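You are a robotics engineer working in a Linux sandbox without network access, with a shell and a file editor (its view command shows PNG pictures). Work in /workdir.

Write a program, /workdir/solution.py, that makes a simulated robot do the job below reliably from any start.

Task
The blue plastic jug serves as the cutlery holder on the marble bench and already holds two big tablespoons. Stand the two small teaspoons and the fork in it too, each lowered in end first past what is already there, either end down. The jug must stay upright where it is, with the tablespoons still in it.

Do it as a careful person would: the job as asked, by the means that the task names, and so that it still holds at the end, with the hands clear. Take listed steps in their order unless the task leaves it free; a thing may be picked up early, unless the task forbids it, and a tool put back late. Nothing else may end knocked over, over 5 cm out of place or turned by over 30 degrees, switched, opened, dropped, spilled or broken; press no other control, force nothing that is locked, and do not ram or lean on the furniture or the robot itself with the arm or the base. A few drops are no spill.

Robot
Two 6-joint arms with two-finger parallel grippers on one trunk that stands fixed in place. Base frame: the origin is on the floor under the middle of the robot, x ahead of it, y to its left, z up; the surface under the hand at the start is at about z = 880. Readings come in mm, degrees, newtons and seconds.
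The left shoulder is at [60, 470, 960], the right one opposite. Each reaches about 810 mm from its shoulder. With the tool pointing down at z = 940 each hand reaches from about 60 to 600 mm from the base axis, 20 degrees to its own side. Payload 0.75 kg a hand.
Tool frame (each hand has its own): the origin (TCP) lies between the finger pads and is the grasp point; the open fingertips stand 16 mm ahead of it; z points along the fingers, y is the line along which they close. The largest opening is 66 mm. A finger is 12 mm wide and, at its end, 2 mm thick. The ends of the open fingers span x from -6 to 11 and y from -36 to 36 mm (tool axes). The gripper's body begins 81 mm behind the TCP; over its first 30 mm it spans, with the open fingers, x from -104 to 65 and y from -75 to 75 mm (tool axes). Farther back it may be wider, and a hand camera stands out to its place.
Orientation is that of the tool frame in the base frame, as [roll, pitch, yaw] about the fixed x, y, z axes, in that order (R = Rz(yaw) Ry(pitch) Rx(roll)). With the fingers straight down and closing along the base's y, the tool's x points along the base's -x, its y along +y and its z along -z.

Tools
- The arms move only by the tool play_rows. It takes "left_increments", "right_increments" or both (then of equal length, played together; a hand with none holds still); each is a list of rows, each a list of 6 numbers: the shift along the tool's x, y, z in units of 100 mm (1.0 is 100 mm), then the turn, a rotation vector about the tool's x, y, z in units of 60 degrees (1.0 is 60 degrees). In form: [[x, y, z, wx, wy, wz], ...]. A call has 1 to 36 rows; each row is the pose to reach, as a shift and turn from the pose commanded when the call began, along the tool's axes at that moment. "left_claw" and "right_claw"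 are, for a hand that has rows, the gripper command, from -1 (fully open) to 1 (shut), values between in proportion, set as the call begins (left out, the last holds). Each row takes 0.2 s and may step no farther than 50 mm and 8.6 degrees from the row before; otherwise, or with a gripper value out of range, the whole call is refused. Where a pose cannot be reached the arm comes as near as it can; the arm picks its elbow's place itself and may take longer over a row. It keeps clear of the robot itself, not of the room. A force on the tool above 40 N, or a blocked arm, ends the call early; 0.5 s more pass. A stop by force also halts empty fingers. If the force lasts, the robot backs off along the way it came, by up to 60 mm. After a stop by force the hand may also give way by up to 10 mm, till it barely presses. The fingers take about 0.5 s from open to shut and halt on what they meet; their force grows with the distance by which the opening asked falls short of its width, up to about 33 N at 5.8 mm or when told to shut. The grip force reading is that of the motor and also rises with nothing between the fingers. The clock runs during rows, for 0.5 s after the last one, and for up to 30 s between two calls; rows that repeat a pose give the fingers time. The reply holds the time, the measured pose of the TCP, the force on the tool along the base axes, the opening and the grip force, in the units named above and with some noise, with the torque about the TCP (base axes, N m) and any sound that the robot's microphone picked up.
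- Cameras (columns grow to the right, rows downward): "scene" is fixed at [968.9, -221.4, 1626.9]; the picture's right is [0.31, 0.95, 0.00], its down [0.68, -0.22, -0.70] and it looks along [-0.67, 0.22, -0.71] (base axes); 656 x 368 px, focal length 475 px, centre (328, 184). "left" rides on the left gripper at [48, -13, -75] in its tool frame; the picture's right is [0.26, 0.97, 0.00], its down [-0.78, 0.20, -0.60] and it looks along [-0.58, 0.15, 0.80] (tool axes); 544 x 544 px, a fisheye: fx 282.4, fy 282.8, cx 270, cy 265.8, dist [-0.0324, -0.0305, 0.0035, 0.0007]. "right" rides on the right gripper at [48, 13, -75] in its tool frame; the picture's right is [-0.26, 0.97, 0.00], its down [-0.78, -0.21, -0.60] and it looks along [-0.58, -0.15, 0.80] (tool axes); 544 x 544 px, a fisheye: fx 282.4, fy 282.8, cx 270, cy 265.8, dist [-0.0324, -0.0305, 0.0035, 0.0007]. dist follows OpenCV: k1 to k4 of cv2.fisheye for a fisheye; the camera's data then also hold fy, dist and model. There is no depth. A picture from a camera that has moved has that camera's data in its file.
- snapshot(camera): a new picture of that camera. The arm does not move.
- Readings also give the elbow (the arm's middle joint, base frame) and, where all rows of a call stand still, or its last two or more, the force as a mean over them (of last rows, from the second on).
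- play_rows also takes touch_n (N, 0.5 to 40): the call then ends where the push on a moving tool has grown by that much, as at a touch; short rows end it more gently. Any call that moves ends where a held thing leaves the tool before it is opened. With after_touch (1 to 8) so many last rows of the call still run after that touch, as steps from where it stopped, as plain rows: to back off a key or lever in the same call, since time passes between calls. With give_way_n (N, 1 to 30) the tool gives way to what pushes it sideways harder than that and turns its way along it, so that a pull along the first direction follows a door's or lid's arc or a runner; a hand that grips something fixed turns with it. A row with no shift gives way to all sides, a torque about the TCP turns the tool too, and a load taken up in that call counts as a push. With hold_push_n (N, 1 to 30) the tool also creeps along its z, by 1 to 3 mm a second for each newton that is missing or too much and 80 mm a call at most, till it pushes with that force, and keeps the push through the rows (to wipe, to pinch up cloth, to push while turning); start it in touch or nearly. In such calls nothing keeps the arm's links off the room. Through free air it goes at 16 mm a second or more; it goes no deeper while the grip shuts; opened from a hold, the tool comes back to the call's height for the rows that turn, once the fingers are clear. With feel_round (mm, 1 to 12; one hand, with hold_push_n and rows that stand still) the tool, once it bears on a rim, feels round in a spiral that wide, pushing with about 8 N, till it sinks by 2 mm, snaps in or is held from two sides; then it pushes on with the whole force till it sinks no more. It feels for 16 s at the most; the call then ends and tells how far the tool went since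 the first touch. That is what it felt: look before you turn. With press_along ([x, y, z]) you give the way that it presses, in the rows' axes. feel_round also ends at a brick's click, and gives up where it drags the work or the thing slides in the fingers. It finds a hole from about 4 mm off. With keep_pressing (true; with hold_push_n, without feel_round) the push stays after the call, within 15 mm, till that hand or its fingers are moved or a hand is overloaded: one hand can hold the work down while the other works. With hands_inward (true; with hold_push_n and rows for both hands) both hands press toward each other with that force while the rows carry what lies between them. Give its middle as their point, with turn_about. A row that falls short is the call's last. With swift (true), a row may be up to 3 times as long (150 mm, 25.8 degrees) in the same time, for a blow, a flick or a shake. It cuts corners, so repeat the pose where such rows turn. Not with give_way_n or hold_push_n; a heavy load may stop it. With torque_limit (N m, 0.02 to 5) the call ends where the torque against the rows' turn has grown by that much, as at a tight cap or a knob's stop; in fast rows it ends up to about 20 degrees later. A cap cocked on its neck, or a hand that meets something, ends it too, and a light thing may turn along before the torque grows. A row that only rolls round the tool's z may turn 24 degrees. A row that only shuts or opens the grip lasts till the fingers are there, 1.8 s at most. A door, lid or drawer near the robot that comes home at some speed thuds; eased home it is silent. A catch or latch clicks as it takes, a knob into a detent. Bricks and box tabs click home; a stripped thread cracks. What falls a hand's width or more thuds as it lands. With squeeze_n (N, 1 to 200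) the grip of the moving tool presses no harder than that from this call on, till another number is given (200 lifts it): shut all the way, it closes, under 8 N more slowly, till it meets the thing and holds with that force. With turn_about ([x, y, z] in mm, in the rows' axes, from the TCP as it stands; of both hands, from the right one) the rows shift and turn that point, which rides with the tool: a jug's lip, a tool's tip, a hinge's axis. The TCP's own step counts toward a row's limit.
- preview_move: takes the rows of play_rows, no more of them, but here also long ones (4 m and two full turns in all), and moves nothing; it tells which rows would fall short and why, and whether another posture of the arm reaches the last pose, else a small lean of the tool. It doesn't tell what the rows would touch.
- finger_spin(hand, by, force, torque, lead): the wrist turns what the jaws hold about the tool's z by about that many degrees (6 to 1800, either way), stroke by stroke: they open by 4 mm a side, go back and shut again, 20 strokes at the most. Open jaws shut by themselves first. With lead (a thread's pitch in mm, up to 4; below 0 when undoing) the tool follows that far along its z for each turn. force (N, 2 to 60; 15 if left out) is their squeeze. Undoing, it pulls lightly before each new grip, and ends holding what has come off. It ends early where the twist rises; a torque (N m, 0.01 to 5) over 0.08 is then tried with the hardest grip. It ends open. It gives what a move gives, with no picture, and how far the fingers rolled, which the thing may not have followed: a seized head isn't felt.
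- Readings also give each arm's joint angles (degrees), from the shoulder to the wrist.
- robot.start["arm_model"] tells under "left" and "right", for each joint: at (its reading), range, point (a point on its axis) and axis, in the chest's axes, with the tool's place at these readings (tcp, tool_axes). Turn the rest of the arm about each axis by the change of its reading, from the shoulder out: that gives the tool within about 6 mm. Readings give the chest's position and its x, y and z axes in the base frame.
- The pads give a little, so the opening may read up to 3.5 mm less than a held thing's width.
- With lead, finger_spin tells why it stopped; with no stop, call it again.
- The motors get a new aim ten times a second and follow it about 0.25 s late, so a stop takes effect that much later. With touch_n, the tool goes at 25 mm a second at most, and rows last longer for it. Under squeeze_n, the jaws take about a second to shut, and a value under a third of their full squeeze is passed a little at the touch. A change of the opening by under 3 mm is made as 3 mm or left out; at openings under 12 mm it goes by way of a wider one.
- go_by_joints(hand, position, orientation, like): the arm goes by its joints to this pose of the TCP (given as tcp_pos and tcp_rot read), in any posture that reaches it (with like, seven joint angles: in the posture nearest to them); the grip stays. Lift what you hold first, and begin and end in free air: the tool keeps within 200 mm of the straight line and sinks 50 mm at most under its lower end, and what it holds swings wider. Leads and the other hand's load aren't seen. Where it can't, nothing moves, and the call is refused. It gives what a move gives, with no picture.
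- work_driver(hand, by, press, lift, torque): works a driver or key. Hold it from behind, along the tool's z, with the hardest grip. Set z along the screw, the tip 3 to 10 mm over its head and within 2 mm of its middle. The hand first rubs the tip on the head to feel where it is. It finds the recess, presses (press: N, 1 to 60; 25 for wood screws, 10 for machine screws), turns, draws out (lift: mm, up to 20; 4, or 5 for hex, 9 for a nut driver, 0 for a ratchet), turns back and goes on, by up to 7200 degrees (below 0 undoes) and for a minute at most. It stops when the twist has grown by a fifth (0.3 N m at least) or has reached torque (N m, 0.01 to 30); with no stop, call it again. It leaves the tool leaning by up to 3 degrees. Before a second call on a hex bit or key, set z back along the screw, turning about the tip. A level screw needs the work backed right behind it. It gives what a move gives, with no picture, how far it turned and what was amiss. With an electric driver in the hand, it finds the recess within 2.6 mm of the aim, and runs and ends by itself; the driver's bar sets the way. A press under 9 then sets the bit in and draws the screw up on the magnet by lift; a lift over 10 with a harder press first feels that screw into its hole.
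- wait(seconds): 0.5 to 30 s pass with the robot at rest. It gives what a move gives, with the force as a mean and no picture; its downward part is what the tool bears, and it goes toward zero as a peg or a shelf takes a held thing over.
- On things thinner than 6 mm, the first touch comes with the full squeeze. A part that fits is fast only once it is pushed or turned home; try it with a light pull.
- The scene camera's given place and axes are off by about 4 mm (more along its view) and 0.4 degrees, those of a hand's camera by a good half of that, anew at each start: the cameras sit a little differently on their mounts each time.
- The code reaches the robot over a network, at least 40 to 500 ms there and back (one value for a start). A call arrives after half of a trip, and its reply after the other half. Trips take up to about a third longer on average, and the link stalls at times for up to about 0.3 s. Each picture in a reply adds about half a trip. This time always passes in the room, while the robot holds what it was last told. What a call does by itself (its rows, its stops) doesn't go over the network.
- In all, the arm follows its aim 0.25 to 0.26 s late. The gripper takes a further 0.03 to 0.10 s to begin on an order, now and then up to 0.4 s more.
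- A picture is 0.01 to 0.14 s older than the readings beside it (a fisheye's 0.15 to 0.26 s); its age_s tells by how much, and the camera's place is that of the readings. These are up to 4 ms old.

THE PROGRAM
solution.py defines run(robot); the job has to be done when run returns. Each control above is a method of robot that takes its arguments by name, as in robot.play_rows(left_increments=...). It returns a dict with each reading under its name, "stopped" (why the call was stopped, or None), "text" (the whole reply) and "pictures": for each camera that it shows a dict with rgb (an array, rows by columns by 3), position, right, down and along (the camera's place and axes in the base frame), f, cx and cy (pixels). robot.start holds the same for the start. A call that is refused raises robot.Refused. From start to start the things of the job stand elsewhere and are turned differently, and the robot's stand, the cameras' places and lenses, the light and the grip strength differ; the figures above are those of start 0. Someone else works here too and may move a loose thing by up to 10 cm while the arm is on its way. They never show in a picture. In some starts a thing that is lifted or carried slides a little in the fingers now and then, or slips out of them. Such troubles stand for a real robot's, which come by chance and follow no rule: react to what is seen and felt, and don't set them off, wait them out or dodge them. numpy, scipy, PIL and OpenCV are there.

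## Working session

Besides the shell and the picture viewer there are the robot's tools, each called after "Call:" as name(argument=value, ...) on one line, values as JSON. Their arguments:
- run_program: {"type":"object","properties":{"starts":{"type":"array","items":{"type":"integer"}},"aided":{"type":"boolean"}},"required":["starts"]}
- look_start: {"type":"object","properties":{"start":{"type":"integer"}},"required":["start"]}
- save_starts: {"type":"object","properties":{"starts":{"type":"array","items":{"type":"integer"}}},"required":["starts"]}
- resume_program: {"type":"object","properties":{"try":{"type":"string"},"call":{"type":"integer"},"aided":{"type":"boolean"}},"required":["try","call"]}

Start 0 reads:
time_s: 0.0
left_tcp_pos: [300.6, 187.6, 1105.4]
left_tcp_rot: [179.6, -0.2, 180.0]
left_ft_force: [0.7, -0.2, 0.2]
left_wrist_torque: [-0.03, 0.01, 0.0]
left_gripper_width: 66.0
left_gripper_force: 0.0
left_joint angles: [49.6, 3.3, 0.0, 77.2, -0.1, 100.0, 49.5]
left_elbow: [110.0, 411.0, 1256.1]
right_tcp_pos: [286.7, -44.6, 1069.1]
right_tcp_rot: [-179.4, -0.3, -179.9]
right_ft_force: [-0.9, -1.1, -0.6]
right_wrist_torque: [-0.03, 0.03, -0.01]
right_gripper_width: 66.0
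right_gripper_force: 0.1
right_joint angles: [62.0, 27.9, 0.0, 48.2, 0.0, 104.6, 61.9]
right_elbow: [150.9, -299.0, 1197.0]
chest position: [-0.1, 0.0, 959.9]
chest axes: [[1.0, 0.0, 0.0], [0.0, 1.0, 0.0], [0.0, 0.0, 1.0]]
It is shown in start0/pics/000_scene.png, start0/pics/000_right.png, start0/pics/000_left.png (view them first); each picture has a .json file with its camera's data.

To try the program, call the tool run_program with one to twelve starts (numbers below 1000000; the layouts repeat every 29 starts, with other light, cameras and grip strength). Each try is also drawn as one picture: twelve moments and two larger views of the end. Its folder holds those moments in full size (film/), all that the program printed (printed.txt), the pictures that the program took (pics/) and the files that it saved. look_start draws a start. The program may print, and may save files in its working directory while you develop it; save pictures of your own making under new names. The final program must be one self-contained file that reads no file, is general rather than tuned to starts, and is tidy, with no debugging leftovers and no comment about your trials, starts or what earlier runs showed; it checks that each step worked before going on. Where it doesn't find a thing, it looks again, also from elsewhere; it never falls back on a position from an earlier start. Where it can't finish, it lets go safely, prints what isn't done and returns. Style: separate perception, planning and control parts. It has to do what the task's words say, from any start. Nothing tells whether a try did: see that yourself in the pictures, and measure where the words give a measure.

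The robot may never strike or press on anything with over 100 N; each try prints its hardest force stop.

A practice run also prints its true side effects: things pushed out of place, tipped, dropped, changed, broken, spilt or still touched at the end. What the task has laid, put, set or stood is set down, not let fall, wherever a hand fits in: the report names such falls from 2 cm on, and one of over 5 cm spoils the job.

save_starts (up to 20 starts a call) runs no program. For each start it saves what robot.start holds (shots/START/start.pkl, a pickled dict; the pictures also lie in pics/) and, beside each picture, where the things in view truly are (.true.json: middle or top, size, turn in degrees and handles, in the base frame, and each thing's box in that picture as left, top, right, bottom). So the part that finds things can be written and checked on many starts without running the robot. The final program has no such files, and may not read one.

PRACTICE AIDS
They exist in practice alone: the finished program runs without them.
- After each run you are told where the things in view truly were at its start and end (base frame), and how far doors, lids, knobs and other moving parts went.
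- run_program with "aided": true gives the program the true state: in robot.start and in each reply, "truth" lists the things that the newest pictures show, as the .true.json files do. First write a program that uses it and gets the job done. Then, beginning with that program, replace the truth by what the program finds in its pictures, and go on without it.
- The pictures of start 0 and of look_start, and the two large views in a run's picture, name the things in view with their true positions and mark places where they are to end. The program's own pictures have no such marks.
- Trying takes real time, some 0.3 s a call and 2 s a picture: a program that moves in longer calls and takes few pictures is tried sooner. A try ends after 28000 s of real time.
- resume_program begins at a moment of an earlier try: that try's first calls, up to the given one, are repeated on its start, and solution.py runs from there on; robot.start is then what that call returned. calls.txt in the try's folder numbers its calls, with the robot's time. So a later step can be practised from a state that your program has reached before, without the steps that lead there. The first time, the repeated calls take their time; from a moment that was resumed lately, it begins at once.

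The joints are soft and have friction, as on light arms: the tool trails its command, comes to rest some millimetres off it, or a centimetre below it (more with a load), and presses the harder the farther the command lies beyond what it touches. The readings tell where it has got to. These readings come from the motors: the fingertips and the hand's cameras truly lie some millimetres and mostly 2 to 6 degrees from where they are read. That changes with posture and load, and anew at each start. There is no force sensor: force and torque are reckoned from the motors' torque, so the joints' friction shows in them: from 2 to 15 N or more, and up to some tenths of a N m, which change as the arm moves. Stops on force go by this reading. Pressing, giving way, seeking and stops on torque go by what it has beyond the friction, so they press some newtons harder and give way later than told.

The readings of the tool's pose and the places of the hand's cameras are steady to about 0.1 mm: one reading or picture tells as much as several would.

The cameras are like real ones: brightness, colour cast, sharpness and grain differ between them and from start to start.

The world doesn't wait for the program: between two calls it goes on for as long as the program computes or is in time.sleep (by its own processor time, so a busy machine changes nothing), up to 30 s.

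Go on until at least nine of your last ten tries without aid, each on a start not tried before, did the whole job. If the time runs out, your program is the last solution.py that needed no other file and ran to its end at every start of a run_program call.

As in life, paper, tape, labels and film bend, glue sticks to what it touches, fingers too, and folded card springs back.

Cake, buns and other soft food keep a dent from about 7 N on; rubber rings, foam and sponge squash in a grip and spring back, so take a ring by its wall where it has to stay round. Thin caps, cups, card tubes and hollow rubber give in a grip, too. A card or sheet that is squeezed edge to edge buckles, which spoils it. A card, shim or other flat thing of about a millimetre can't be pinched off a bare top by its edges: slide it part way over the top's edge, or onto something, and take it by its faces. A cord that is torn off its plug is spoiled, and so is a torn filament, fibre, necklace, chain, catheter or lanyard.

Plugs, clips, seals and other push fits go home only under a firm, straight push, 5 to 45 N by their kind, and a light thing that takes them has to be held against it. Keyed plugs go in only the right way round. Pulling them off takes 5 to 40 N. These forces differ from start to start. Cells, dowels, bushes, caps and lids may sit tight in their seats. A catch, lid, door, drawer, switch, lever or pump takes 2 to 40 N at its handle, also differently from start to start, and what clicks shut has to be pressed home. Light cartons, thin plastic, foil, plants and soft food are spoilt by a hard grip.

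```bash
cd /workdir; ls -laR . | head -50; cat start0/pics/*.json; nproc; free -g; python3 -c "import cv2, scipy, numpy; print(cv2.__version__, scipy.__version__, numpy.__version__)"; pip list 2>/dev/null | head -80
```

```text
.:
total 16
drwxr-xr-x  4 agent agent 4096 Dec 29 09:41 .
drwxr-xr-x 22 root  root  4096 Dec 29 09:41 ..
drwxr-xr-x  2 agent agent 4096 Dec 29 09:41 pics
drwxr-xr-x  3 agent agent 4096 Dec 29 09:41 start0

./pics:
total 8
drwxr-xr-x 2 agent agent 4096 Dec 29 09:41 .
drwxr-xr-x 4 agent agent 4096 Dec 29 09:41 ..

./start0:
total 12
drwxr-xr-x 3 agent agent 4096 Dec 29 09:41 .
drwxr-xr-x 4 agent agent 4096 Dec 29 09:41 ..
drwxr-xr-x 2 agent agent 4096 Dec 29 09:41 pics

./start0/pics:
total 1208
drwxr-xr-x 2 agent agent   4096 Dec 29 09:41 .
drwxr-xr-x 3 agent agent   4096 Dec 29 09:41 ..
-rw-r--r-- 1 agent agent    269 Jan  1  1970 000_left.json
-rw-r--r-- 1 agent agent 467474 Jan  1  1970 000_left.png
-rw-r--r-- 1 agent agent    275 Jan  1  1970 000_right.json
-rw-r--r-- 1 agent agent 407728 Jan  1  1970 000_right.png
-rw-r--r-- 1 agent agent    195 Jan  1  1970 000_scene.json
-rw-r--r-- 1 agent agent 335318 Jan  1  1970 000_scene.png
{"position": [253.2, 174.0, 1180.5], "right": [-0.2552, 0.9669, 0.0085], "down": [0.7777, 0.2, 0.5959], "along": [0.5745, 0.1587, -0.803], "f": 282.4, "cx": 270.0, "cy": 265.8, "fy": 282.8, "dist": [-0.0324, -0.0305, 0.0035, 0.0007], "model": "fisheye", "age_s": 0.169}{"position": [240.2, -31.9, 1144.2], "right": [0.2555, 0.9668, -0.0115], "down": [0.7785, -0.1987, 0.5955], "along": [0.5733, -0.1611, -0.8033], "f": 282.4, "cx": 270.0, "cy": 265.8, "fy": 282.8, "dist": [-0.0324, -0.0305, 0.0035, 0.0007], "model": "fisheye", "age_s": 0.199}{"position": [968.9, -221.4, 1626.9], "right": [0.3142, 0.9493, 0.0], "down": [0.6775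, -0.2243, -0.7005], "along": [-0.665, 0.2201, -0.7137], "f": 474.8, "cx": 328.0, "cy": 184.0, "age_s": 0.023}2
               total        used        free      shared  buff/cache   available
Mem:               3           0           3           0           0           3
Swap:              0           0           0
4.12.0 1.16.1 2.3.5
```

View /workdir/start0/pics/000_scene.png

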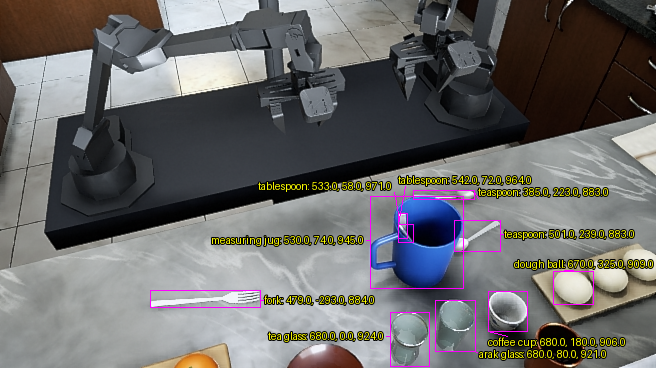

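View /workdir/start0/pics/000_right.png

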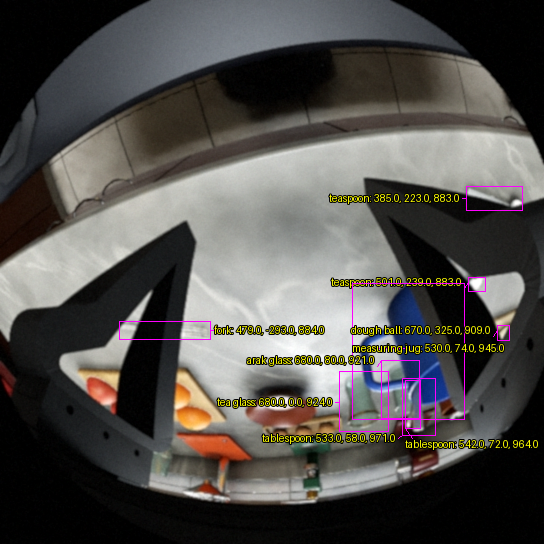

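View /workdir/start0/pics/000_left.png

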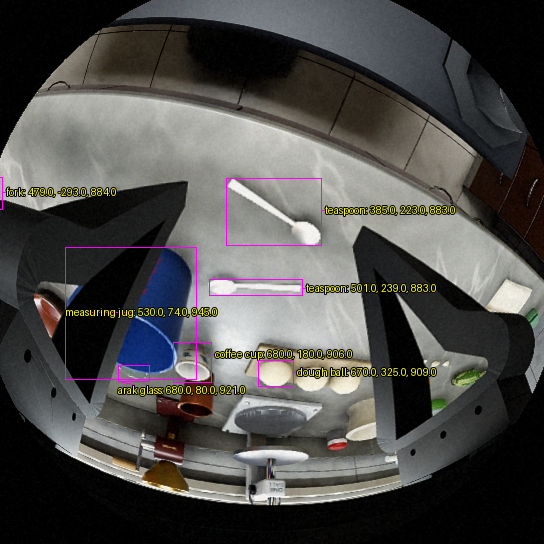

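Call:
save_starts(starts=[0,1,2,3,4,5,6,7,8,9,10,11,12,13,14,15,16,17,18,19])

```text
shots/0: start.pkl, pics/000_scene.true.json, pics/000_right.true.json, pics/000_left.true.json
shots/1: start.pkl, pics/000_scene.true.json, pics/000_right.true.json, pics/000_left.true.json
shots/2: start.pkl, pics/000_scene.true.json, pics/000_right.true.json, pics/000_left.true.json
shots/3: start.pkl, pics/000_scene.true.json, pics/000_right.true.json, pics/000_left.true.json
shots/4: start.pkl, pics/000_scene.true.json, pics/000_right.true.json, pics/000_left.true.json
shots/5: start.pkl, pics/000_scene.true.json, pics/000_right.true.json, pics/000_left.true.json
shots/6: start.pkl, pics/000_scene.true.json, pics/000_right.true.json, pics/000_left.true.json
shots/7: start.pkl, pics/000_scene.true.json, pics/000_right.true.json, pics/000_left.true.json
shots/8: start.pkl, pics/000_scene.true.json, pics/000_right.true.json, pics/000_left.true.json
shots/9: start.pkl, pics/000_scene.true.json, pics/000_right.true.json, pics/000_left.true.json
shots/10: start.pkl, pics/000_scene.true.json, pics/000_right.true.json, pics/000_left.true.json
shots/11: start.pkl, pics/000_scene.true.json, pics/000_right.true.json, pics/000_left.true.json
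shots/12: start.pkl, pics/000_scene.true.json, pics/000_right.true.json, pics/000_left.true.json
shots/13: start.pkl, pics/000_scene.true.json, pics/000_right.true.json, pics/000_left.true.json
shots/14: start.pkl, pics/000_scene.true.json, pics/000_right.true.json, pics/000_left.true.json
shots/15: start.pkl, pics/000_scene.true.json, pics/000_right.true.json, pics/000_left.true.json
shots/16: start.pkl, pics/000_scene.true.json, pics/000_right.true.json, pics/000_left.true.json
shots/17: start.pkl, pics/000_scene.true.json, pics/000_right.true.json, pics/000_left.true.json
shots/18: start.pkl, pics/000_scene.true.json, pics/000_right.true.json, pics/000_left.true.json
shots/19: start.pkl, pics/000_scene.true.json, pics/000_right.true.json, pics/000_left.true.json
```

```bash
cd /workdir; ls shots/0 shots/0/pics; cat shots/0/pics/000_scene.true.json; echo; python3 -c "
import pickle
s=pickle.load(open('shots/0/start.pkl','rb'))
for k,v in s.items():
    if k=='pictures':
        for c,p in v.items(): print(c,{a:(b if a!='rgb' else b.shape) for a,b in p.items()})
    else: print(k,v)
"; python3 --version; python3 -c "import matplotlib"; python3 -c "import sklearn"; python3 -c "import torch"; python3 -c "import skimage"; which gcc g++
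```

```text
shots/0:
pics
start.pkl

shots/0/pics:
000_left.json
000_left.png
000_left.true.json
000_right.json
000_right.png
000_right.true.json
000_scene.json
000_scene.png
000_scene.true.json
{"time_s": 0.0, "things": [{"name": "teaspoon", "centre": [385.0, 223.0, 883.0], "size": [27.0, 124.0, 7.0], "yaw": -17.0, "tilt": 0, "foot_top_z": [880.0, 887.0], "box": [413, 190, 474, 199]}, {"name": "teaspoon", "centre": [501.0, 239.0, 883.0], "size": [27.0, 124.0, 7.0], "yaw": -164.0, "tilt": 0, "foot_top_z": [880.0, 887.0], "box": [454, 220, 500, 251]}, {"name": "fork", "centre": [479.0, -293.0, 884.0], "size": [23.0, 192.0, 7.0], "yaw": -13.0, "tilt": 0, "foot_top_z": [880.0, 887.0], "box": [150, 290, 260, 307]}, {"name": "measuring jug", "centre": [530.0, 74.0, 945.0], "size": [165.0, 116.0, 130.0], "yaw": -88.0, "tilt": 0, "foot_top_z": [880.0, 1010.0], "handles": [[532.0, 1.0, 955.0]], "box": [370, 196, 463, 288]}, {"name": "tablespoon", "centre": [533.0, 58.0, 971.0], "size": [39.0, 176.0, 7.0], "yaw": -98.0, "tilt": 95, "foot_top_z": [880.0, 1061.0], "box": [398, 213, 407, 238]}, {"name": "tablespoon", "centre": [542.0, 72.0, 964.0], "size": [39.0, 176.0, 7.0], "yaw": -167.0, "tilt": 117, "foot_top_z": [884.0, 1045.0], "box": [398, 224, 413, 242]}, {"name": "tea glass", "centre": [680.0, 0.0, 924.0], "size": [56.0, 56.0, 89.0], "yaw": 90.0, "tilt": 0, "foot_top_z": [880.0, 969.0], "box": [390, 312, 429, 366]}, {"name": "coffee cup", "centre": [680.0, 180.0, 906.0], "size": [60.0, 60.0, 52.0], "yaw": 90.0, "tilt": 0, "foot_top_z": [880.0, 932.0], "box": [488, 291, 527, 331]}, {"name": "arak glass", "centre": [680.0, 80.0, 921.0], "size": [54.0, 54.0, 82.0], "yaw": 90.0, "tilt": 0, "foot_top_z": [880.0, 962.0], "box": [435, 300, 475, 351]}, {"name": "dough ball", "centre":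 [670.0, 325.0, 909.0], "size": [62.0, 62.0, 35.0], "yaw": 90.0, "tilt": 0, "foot_top_z": [892.0, 927.0], "box": [553, 271, 593, 304]}]}
stopped None
text time_s: 0.0
left_tcp_pos: [300.6, 187.6, 1105.4]
left_tcp_rot: [179.6, -0.2, 180.0]
left_ft_force: [0.7, -0.2, 0.2]
left_wrist_torque: [-0.03, 0.01, 0.0]
left_gripper_width: 66.0
left_gripper_force: 0.0
left_joint angles: [49.6, 3.3, 0.0, 77.2, -0.1, 100.0, 49.5]
left_elbow: [110.0, 411.0, 1256.1]
right_tcp_pos: [286.7, -44.6, 1069.1]
right_tcp_rot: [-179.4, -0.3, -179.9]
right_ft_force: [-0.9, -1.1, -0.6]
right_wrist_torque: [-0.03, 0.03, -0.01]
right_gripper_width: 66.0
right_gripper_force: 0.1
right_joint angles: [62.0, 27.9, 0.0, 48.2, 0.0, 104.6, 61.9]
right_elbow: [150.9, -299.0, 1197.0]
chest position: [-0.1, 0.0, 959.9]
chest axes: [[1.0, 0.0, 0.0], [0.0, 1.0, 0.0], [0.0, 0.0, 1.0]]
time_s 0.0
left_tcp_pos [300.6, 187.6, 1105.4]
left_tcp_rot [179.6, -0.2, 180.0]
left_ft_force [0.7, -0.2, 0.2]
left_wrist_torque [-0.03, 0.01, 0.0]
left_gripper_width 66.0
left_gripper_force 0.0
left_joint angles [49.6, 3.3, 0.0, 77.2, -0.1, 100.0, 49.5]
left_elbow [110.0, 411.0, 1256.1]
right_tcp_pos [286.7, -44.6, 1069.1]
right_tcp_rot [-179.4, -0.3, -179.9]
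right_ft_force [-0.9, -1.1, -0.6]
right_wrist_torque [-0.03, 0.03, -0.01]
right_gripper_width 66.0
right_gripper_force 0.1
right_joint angles [62.0, 27.9, 0.0, 48.2, 0.0, 104.6, 61.9]
right_elbow [150.9, -299.0, 1197.0]
chest position [-0.1, 0.0, 959.9]
chest axes [[1.0, 0.0, 0.0], [0.0, 1.0, 0.0], [0.0, 0.0, 1.0]]
scene {'position': array([ 968.9, -221.4, 1626.9]), 'right': array([0.3142, 0.9493, 0.    ]), 'down': array([ 0.6775, -0.2243, -0.7005]), 'along': array([-0.665 ,  0.2201, -0.7137]), 'f': 474.8, 'cx': 328.0, 'cy': 184.0, 'age_s': 0.023, 'rgb': (368, 656, 3)}
right {'position': array([ 240.2,  -31.9, 1144.2]), 'right': array([ 0.2555,  0.9668, -0.0115]), 'down': array([ 0.7785, -0.1987,  0.5955]), 'along': array([ 0.5733, -0.1611, -0.8033]), 'f': 282.4, 'cx': 270.0, 'cy': 265.8, 'fy': 282.8, 'dist': array([-0.0324, -0.0305,  0.0035,  0.0007]), 'model': 'fisheye', 'age_s': 0.199, 'rgb': (544, 544, 3)}
left {'position': array([ 253.2,  174. , 1180.5]), 'right': array([-0.2552,  0.9669,  0.0085]), 'down': array([0.7777, 0.2   , 0.5959]), 'along': array([ 0.5745,  0.1587, -0.803 ]), 'f': 282.4, 'cx': 270.0, 'cy': 265.8, 'fy': 282.8, 'dist': array([-0.0324, -0.0305,  0.0035,  0.0007]), 'model': 'fisheye', 'age_s': 0.169, 'rgb': (544, 544, 3)}
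arm_model {'left': {'at': [49.6, 3.32, 0.0, 77.2, -0.08, 99.98, 49.53], 'range': [[-175.0, 175.0], [-104.0, 70.0], [0.0, 0.0], [2.0, 178.0], [-175.0, 175.0], [-105.0, 126.0], [-175.0, 175.0]], 'point': [[60.0, 470.0, -48.0], [60.0, 470.0, 0.0], [60.0, 470.0, 0.0], [109.8, 411.5, 296.0], [237.7, 261.2, 329.0], [301.6, 186.1, 345.4], [301.1, 186.9, 240.7]], 'axis': [[0.0, 0.0, -1.0], [0.7615, 0.6481, 0.0], [0.0, 0.0, 0.0], [0.7615, 0.6481, 0.0], [-0.6393, 0.7511, -0.1645], [0.7614, 0.6483, 0.0014], [0.0047, -0.0077, 1.0]], 'slides': [False, False, False, False, False, False, False], 'tcp': [300.7, 187.7, 145.7], 'tool_axes': [[-1.0, 0.0001, 0.0039], [0.0001, 1.0, 0.0077], [-0.0039, 0.0077, -1.0]]}, 'right': {'at': [61.99, 27.95, 0.0, 48.21, -0.02, 104.56, 61.88], 'range': [[-175.0, 175.0], [-104.0, 70.0], [0.0, 0.0], [2.0, 178.0], [-175.0, 175.0], [-105.0, 126.0], [-175.0, 175.0]], 'point': [[60.0, -470.0, -48.1], [60.0, -470.0, 0.0], [60.0, -470.0, 0.0], [150.7, -299.4, 237.1], [242.0, -128.0, 284.9], [287.6, -42.3, 308.9], [287.0, -43.5, 204.1]], 'axis': [[0.0, 0.0, 1.0], [-0.8828, 0.4697, 0.0], [0.0, 0.0, 0.0], [-0.8828, 0.4697, 0.0], [0.4561, 0.8572, 0.2392], [-0.8828, 0.4698, -0.0003], [-0.0057, -0.0113, -0.9999]], 'slides': [False, False, False, False, False, False, False], 'tcp': [286.5, -44.5, 109.1], 'tool_axes': [[-1.0, -0.001, 0.0049], [-0.0011, 0.9999, -0.0113], [-0.0049, -0.0113, -0.9999]]}}
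Python 3.13.15Traceback (most recent call last):
  File "<string>", line 1, in <module>
    import matplotlib
ModuleNotFoundError: No module named 'matplotlib'
Traceback (most recent call last):
  File "<string>", line 1, in <module>
    import sklearn
ModuleNotFoundError: No module named 'sklearn'
Traceback (most recent call last):
  File "<string>", line 1, in <module>
    import torch
ModuleNotFoundError: No module named 'torch'
Traceback (most recent call last):
  File "<string>", line 1, in <module>
    import skimage
ModuleNotFoundError: No module named 'skimage'
which: no gcc in (/usr/local/sbin:/usr/local/bin:/usr/sbin:/usr/bin:/sbin:/bin)
which: no g++ in (/usr/local/sbin:/usr/local/bin:/usr/sbin:/usr/bin:/sbin:/bin)
```

Call:
save_starts(starts=[20,21,22,23,24,25,26,27,28,29,30,31,32,33,34,35,36,37,38,39])

```text
shots/20: start.pkl, pics/000_scene.true.json, pics/000_right.true.json, pics/000_left.true.json
shots/21: start.pkl, pics/000_scene.true.json, pics/000_right.true.json, pics/000_left.true.json
shots/22: start.pkl, pics/000_scene.true.json, pics/000_right.true.json, pics/000_left.true.json
shots/23: start.pkl, pics/000_scene.true.json, pics/000_right.true.json, pics/000_left.true.json
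shots/24: start.pkl, pics/000_scene.true.json, pics/000_right.true.json, pics/000_left.true.json
shots/25: start.pkl, pics/000_scene.true.json, pics/000_right.true.json, pics/000_left.true.json
shots/26: start.pkl, pics/000_scene.true.json, pics/000_right.true.json, pics/000_left.true.json
shots/27: start.pkl, pics/000_scene.true.json, pics/000_right.true.json, pics/000_left.true.json
shots/28: start.pkl, pics/000_scene.true.json, pics/000_right.true.json, pics/000_left.true.json
shots/29: start.pkl, pics/000_scene.true.json, pics/000_right.true.json, pics/000_left.true.json
shots/30: start.pkl, pics/000_scene.true.json, pics/000_right.true.json, pics/000_left.true.json
shots/31: start.pkl, pics/000_scene.true.json, pics/000_right.true.json, pics/000_left.true.json
shots/32: start.pkl, pics/000_scene.true.json, pics/000_right.true.json, pics/000_left.true.json
shots/33: start.pkl, pics/000_scene.true.json, pics/000_right.true.json, pics/000_left.true.json
shots/34: start.pkl, pics/000_scene.true.json, pics/000_right.true.json, pics/000_left.true.json
shots/35: start.pkl, pics/000_scene.true.json, pics/000_right.true.json, pics/000_left.true.json
shots/36: start.pkl, pics/000_scene.true.json, pics/000_right.true.json, pics/000_left.true.json
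shots/37: start.pkl, pics/000_scene.true.json, pics/000_right.true.json, pics/000_left.true.json
shots/38: start.pkl, pics/000_scene.true.json, pics/000_right.true.json, pics/000_left.true.json
shots/39: start.pkl, pics/000_scene.true.json, pics/000_right.true.json, pics/000_left.true.json
```

```bash
cd /workdir; mkdir -p dev; cat > dev/mont.py <<'E'
import pickle,sys,cv2,numpy as np
def mont(ims,cols):
    h=max(i.shape[0] for i in ims); w=max(i.shape[1] for i in ims)
    rows=(len(ims)+cols-1)//cols
    o=np.zeros((rows*h,cols*w,3),np.uint8)
    for k,i in enumerate(ims):
        if i.ndim==2: i=np.dstack([i]*3)
        o[k//cols*h:k//cols*h+i.shape[0],k%cols*w:k%cols*w+i.shape[1]]=i
    return o
if __name__=='__main__':
    a,b=int(sys.argv[1]),int(sys.argv[2]); cam=sys.argv[3]
    ims=[]
    for s in range(a,b):
        im=pickle.load(open(f'shots/{s}/start.pkl','rb'))['pictures'][cam]['rgb'][...,::-1].copy()
        cv2.putText(im,str(s),(5,25),0,0.9,(0,255,255),2); ims.append(im)
    cv2.imwrite('dev/m.png',mont(ims,3))
E
python3 dev/mont.py 0 12 scene; python3 - <<'E'
import json,pickle
for s in range(40):
    t=json.load(open(f'/workdir/shots/{s}/pics/000_scene.true.json'))['things']
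    st=pickle.load(open(f'/workdir/shots/{s}/start.pkl','rb'))
    o=''
    for x in t:
        if x['name'] in('teaspoon','fork','measuring jug'): o+=f" {x['name'][:4]} {[int(v) for v in x['centre']]} {int(x['yaw'])} {[int(v) for v in x['size']]}|"
    print(s,o)
E
```

```text
0  teas [385, 223, 883] -17 [27, 124, 7]| teas [501, 239, 883] -164 [27, 124, 7]| fork [479, -293, 884] -13 [23, 192, 7]| meas [530, 74, 945] -88 [165, 116, 130]|
1  teas [385, 326, 883] -171 [27, 124, 7]| teas [495, 314, 883] -18 [27, 124, 7]| fork [448, -110, 884] -108 [23, 192, 7]| meas [484, 56, 945] -137 [165, 116, 130]|
2  teas [336, 291, 883] -121 [27, 124, 7]| teas [520, 314, 883] -155 [27, 124, 7]| fork [352, -281, 884] 141 [23, 192, 7]| meas [458, 94, 945] 100 [165, 116, 130]|
3  teas [341, 261, 883] -71 [27, 124, 7]| teas [406, 397, 883] -168 [27, 124, 7]| fork [382, -109, 884] -107 [23, 192, 7]| meas [384, 117, 945] 4 [165, 116, 130]|
4  teas [272, 302, 883] -19 [27, 124, 7]| teas [469, 250, 883] 13 [27, 124, 7]| fork [342, -265, 884] -113 [23, 192, 7]| meas [358, 22, 945] -112 [165, 116, 130]|
5  teas [337, 351, 883] -167 [27, 124, 7]| teas [464, 421, 883] -75 [27, 124, 7]| fork [402, -221, 884] -177 [23, 192, 7]| meas [322, 108, 945] -35 [165, 116, 130]|
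6  teas [337, 367, 883] -37 [27, 124, 7]| teas [482, 356, 883] -26 [27, 124, 7]| fork [332, -235, 884] -7 [23, 192, 7]| meas [425, 86, 945] 1 [165, 116, 130]|
7  teas [475, 261, 883] -25 [27, 124, 7]| teas [454, 362, 883] 80 [27, 124, 7]| fork [508, -187, 884] -170 [23, 192, 7]| meas [411, 58, 945] -77 [165, 116, 130]|
8  teas [413, 310, 883] 96 [27, 124, 7]| teas [390, 218, 883] 145 [27, 124, 7]| fork [471, -228, 884] 59 [23, 192, 7]| meas [415, 44, 945] 71 [165, 116, 130]|
9  teas [397, 311, 883] -46 [27, 124, 7]| teas [481, 402, 883] 83 [27, 124, 7]| fork [522, -82, 884] -135 [23, 192, 7]| meas [443, 153, 945] -177 [165, 116, 130]|
10  teas [396, 202, 883] -74 [27, 124, 7]| teas [535, 212, 883] -15 [27, 124, 7]| fork [396, -235, 884] -36 [23, 192, 7]| meas [446, 38, 945] -174 [165, 116, 130]|
11  teas [312, 170, 883] -1 [27, 124, 7]| teas [526, 313, 883] 49 [27, 124, 7]| fork [524, -221, 884] -1 [23, 192, 7]| meas [445, 59, 945] -118 [165, 116, 130]|
12  teas [361, 259, 883] 173 [27, 124, 7]| teas [464, 293, 883] -150 [27, 124, 7]| fork [415, -232, 884] 15 [23, 192, 7]| meas [427, 78, 945] -58 [165, 116, 130]|
13  teas [319, 316, 883] -16 [27, 124, 7]| teas [374, 206, 883] -100 [27, 124, 7]| fork [384, -260, 884] -67 [23, 192, 7]| meas [433, 73, 945] -105 [165, 116, 130]|
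14  teas [417, 223, 883] -29 [27, 124, 7]| teas [514, 193, 883] 161 [27, 124, 7]| fork [451, -264, 884] 162 [23, 192, 7]| meas [424, -32, 945] -179 [165, 116, 130]|
15  teas [407, 312, 883] 174 [27, 124, 7]| teas [520, 288, 883] -24 [27, 124, 7]| fork [392, -231, 884] -47 [23, 192, 7]| meas [427, 0, 945] -44 [165, 116, 130]|
16  teas [297, 271, 883] -160 [27, 124, 7]| teas [490, 229, 883] 93 [27, 124, 7]| fork [311, -287, 884] 172 [23, 192, 7]| meas [349, -1, 945] 3 [165, 116, 130]|
17  teas [285, 339, 883] 103 [27, 124, 7]| teas [461, 298, 883] -95 [27, 124, 7]| fork [312, -279, 884] 91 [23, 192, 7]| meas [308, 38, 945] -174 [165, 116, 130]|
18  teas [379, 238, 883] 74 [27, 124, 7]| teas [532, 409, 883] -146 [27, 124, 7]| fork [358, -107, 884] 40 [23, 192, 7]| meas [366, 105, 945] 84 [165, 116, 130]|
19  teas [398, 327, 883] 7 [27, 124, 7]| teas [488, 328, 883] -43 [27, 124, 7]| fork [420, -134, 884] -24 [23, 192, 7]| meas [445, 103, 945] -117 [165, 116, 130]|
20  teas [294, 424, 883] 153 [27, 124, 7]| teas [311, 231, 883] -118 [27, 124, 7]| fork [321, -65, 884] 77 [23, 192, 7]|
21  teas [297, 239, 883] -5 [27, 124, 7]| teas [408, 297, 883] 162 [27, 124, 7]| fork [328, -157, 884] -5 [23, 192, 7]| meas [382, 53, 945] 77 [165, 116, 130]|
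22  teas [364, 281, 883] 153 [27, 124, 7]| teas [510, 298, 883] -2 [27, 124, 7]| fork [404, -227, 884] -49 [23, 192, 7]| meas [399, 51, 945] -132 [165, 116, 130]|
23  teas [393, 289, 883] -9 [27, 124, 7]| teas [462, 163, 883] 90 [27, 124, 7]| fork [543, -182, 884] 22 [23, 192, 7]| meas [440, 29, 945] 117 [165, 116, 130]|
24  teas [316, 415, 883] -169 [27, 124, 7]| teas [506, 335, 883] -89 [27, 124, 7]| fork [381, -181, 884] 89 [23, 192, 7]| meas [453, 108, 945] 94 [165, 116, 130]|
25  teas [283, 165, 883] 152 [27, 124, 7]| teas [479, 147, 883] 88 [27, 124, 7]| fork [362, -196, 884] -53 [23, 192, 7]| meas [465, 22, 945] 175 [165, 116, 130]|
26  teas [327, 375, 883] -178 [27, 124, 7]| teas [494, 275, 883] 173 [27, 124, 7]| fork [453, -139, 884] 62 [23, 192, 7]| meas [372, 178, 945] -69 [165, 116, 130]|
27  teas [331, 198, 883] 54 [27, 124, 7]| teas [553, 245, 883] 40 [27, 124, 7]| fork [494, -155, 884] 45 [23, 192, 7]| meas [382, 18, 945] 6 [165, 116, 130]|
28  teas [288, 285, 883] 162 [27, 124, 7]| teas [391, 281, 883] 16 [27, 124, 7]| fork [312, -184, 884] -64 [23, 192, 7]| meas [374, 45, 945] -86 [165, 116, 130]|
29  teas [385, 223, 883] -17 [27, 124, 7]| teas [501, 239, 883] -164 [27, 124, 7]| fork [479, -293, 884] -13 [23, 192, 7]| meas [530, 74, 945] -88 [165, 116, 130]|
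30  teas [385, 326, 883] -171 [27, 124, 7]| teas [495, 314, 883] -18 [27, 124, 7]| fork [448, -110, 884] -108 [23, 192, 7]| meas [484, 56, 945] -137 [165, 116, 130]|
31  teas [336, 291, 883] -121 [27, 124, 7]| teas [520, 314, 883] -155 [27, 124, 7]| fork [352, -281, 884] 141 [23, 192, 7]| meas [458, 94, 945] 100 [165, 116, 130]|
32  teas [341, 261, 883] -71 [27, 124, 7]| teas [406, 397, 883] -168 [27, 124, 7]| fork [382, -109, 884] -107 [23, 192, 7]| meas [384, 117, 945] 4 [165, 116, 130]|
33  teas [272, 302, 883] -19 [27, 124, 7]| teas [469, 250, 883] 13 [27, 124, 7]| fork [342, -265, 884] -113 [23, 192, 7]| meas [358, 22, 945] -112 [165, 116, 130]|
34  teas [337, 351, 883] -167 [27, 124, 7]| teas [464, 421, 883] -75 [27, 124, 7]| fork [402, -221, 884] -177 [23, 192, 7]| meas [322, 108, 945] -35 [165, 116, 130]|
35  teas [337, 367, 883] -37 [27, 124, 7]| teas [482, 356, 883] -26 [27, 124, 7]| fork [332, -235, 884] -7 [23, 192, 7]| meas [425, 86, 945] 1 [165, 116, 130]|
36  teas [475, 261, 883] -25 [27, 124, 7]| teas [454, 362, 883] 80 [27, 124, 7]| fork [508, -187, 884] -170 [23, 192, 7]| meas [411, 58, 945] -77 [165, 116, 130]|
37  teas [413, 310, 883] 96 [27, 124, 7]| teas [390, 218, 883] 145 [27, 124, 7]| fork [471, -228, 884] 59 [23, 192, 7]| meas [415, 44, 945] 71 [165, 116, 130]|
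38  teas [397, 311, 883] -46 [27, 124, 7]| teas [481, 402, 883] 83 [27, 124, 7]| fork [522, -82, 884] -135 [23, 192, 7]| meas [443, 153, 945] -177 [165, 116, 130]|
39  teas [396, 202, 883] -74 [27, 124, 7]| teas [535, 212, 883] -16 [27, 124, 7]| fork [396, -235, 884] -36 [23, 192, 7]| meas [446, 38, 945] -174 [165, 116, 130]|
```

View /workdir/dev/m.png

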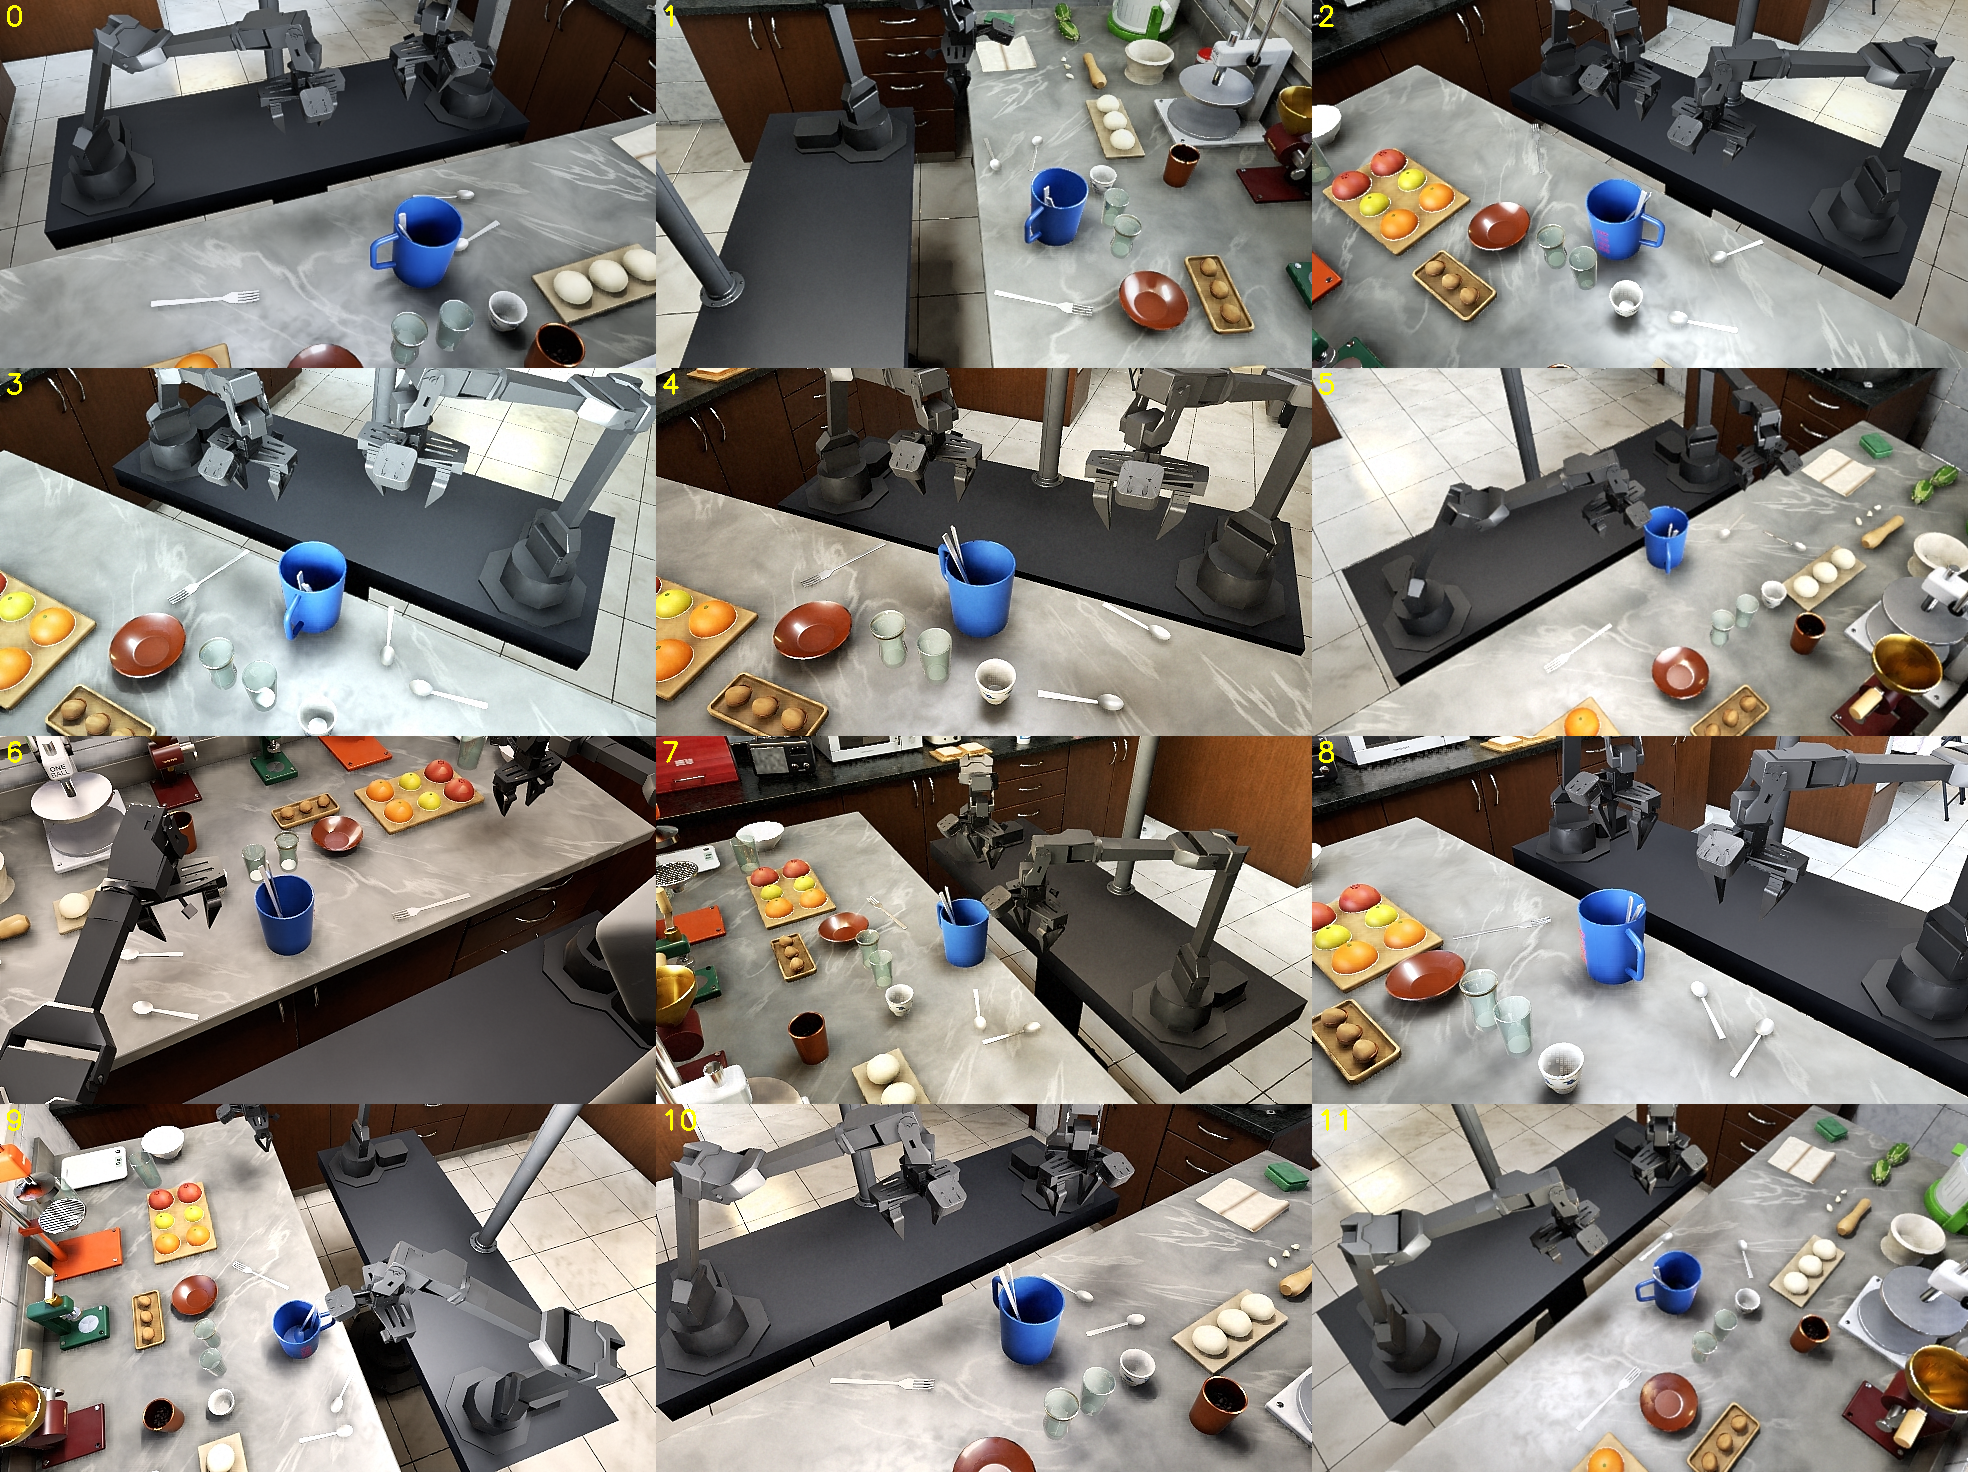

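```bash
cd /workdir; python3 dev/mont.py 12 24 scene; cp dev/m.png dev/m1.png; python3 dev/mont.py 24 36 scene; cp dev/m.png dev/m2.png; python3 dev/mont.py 1 10 left
```

```text
(no output)
```

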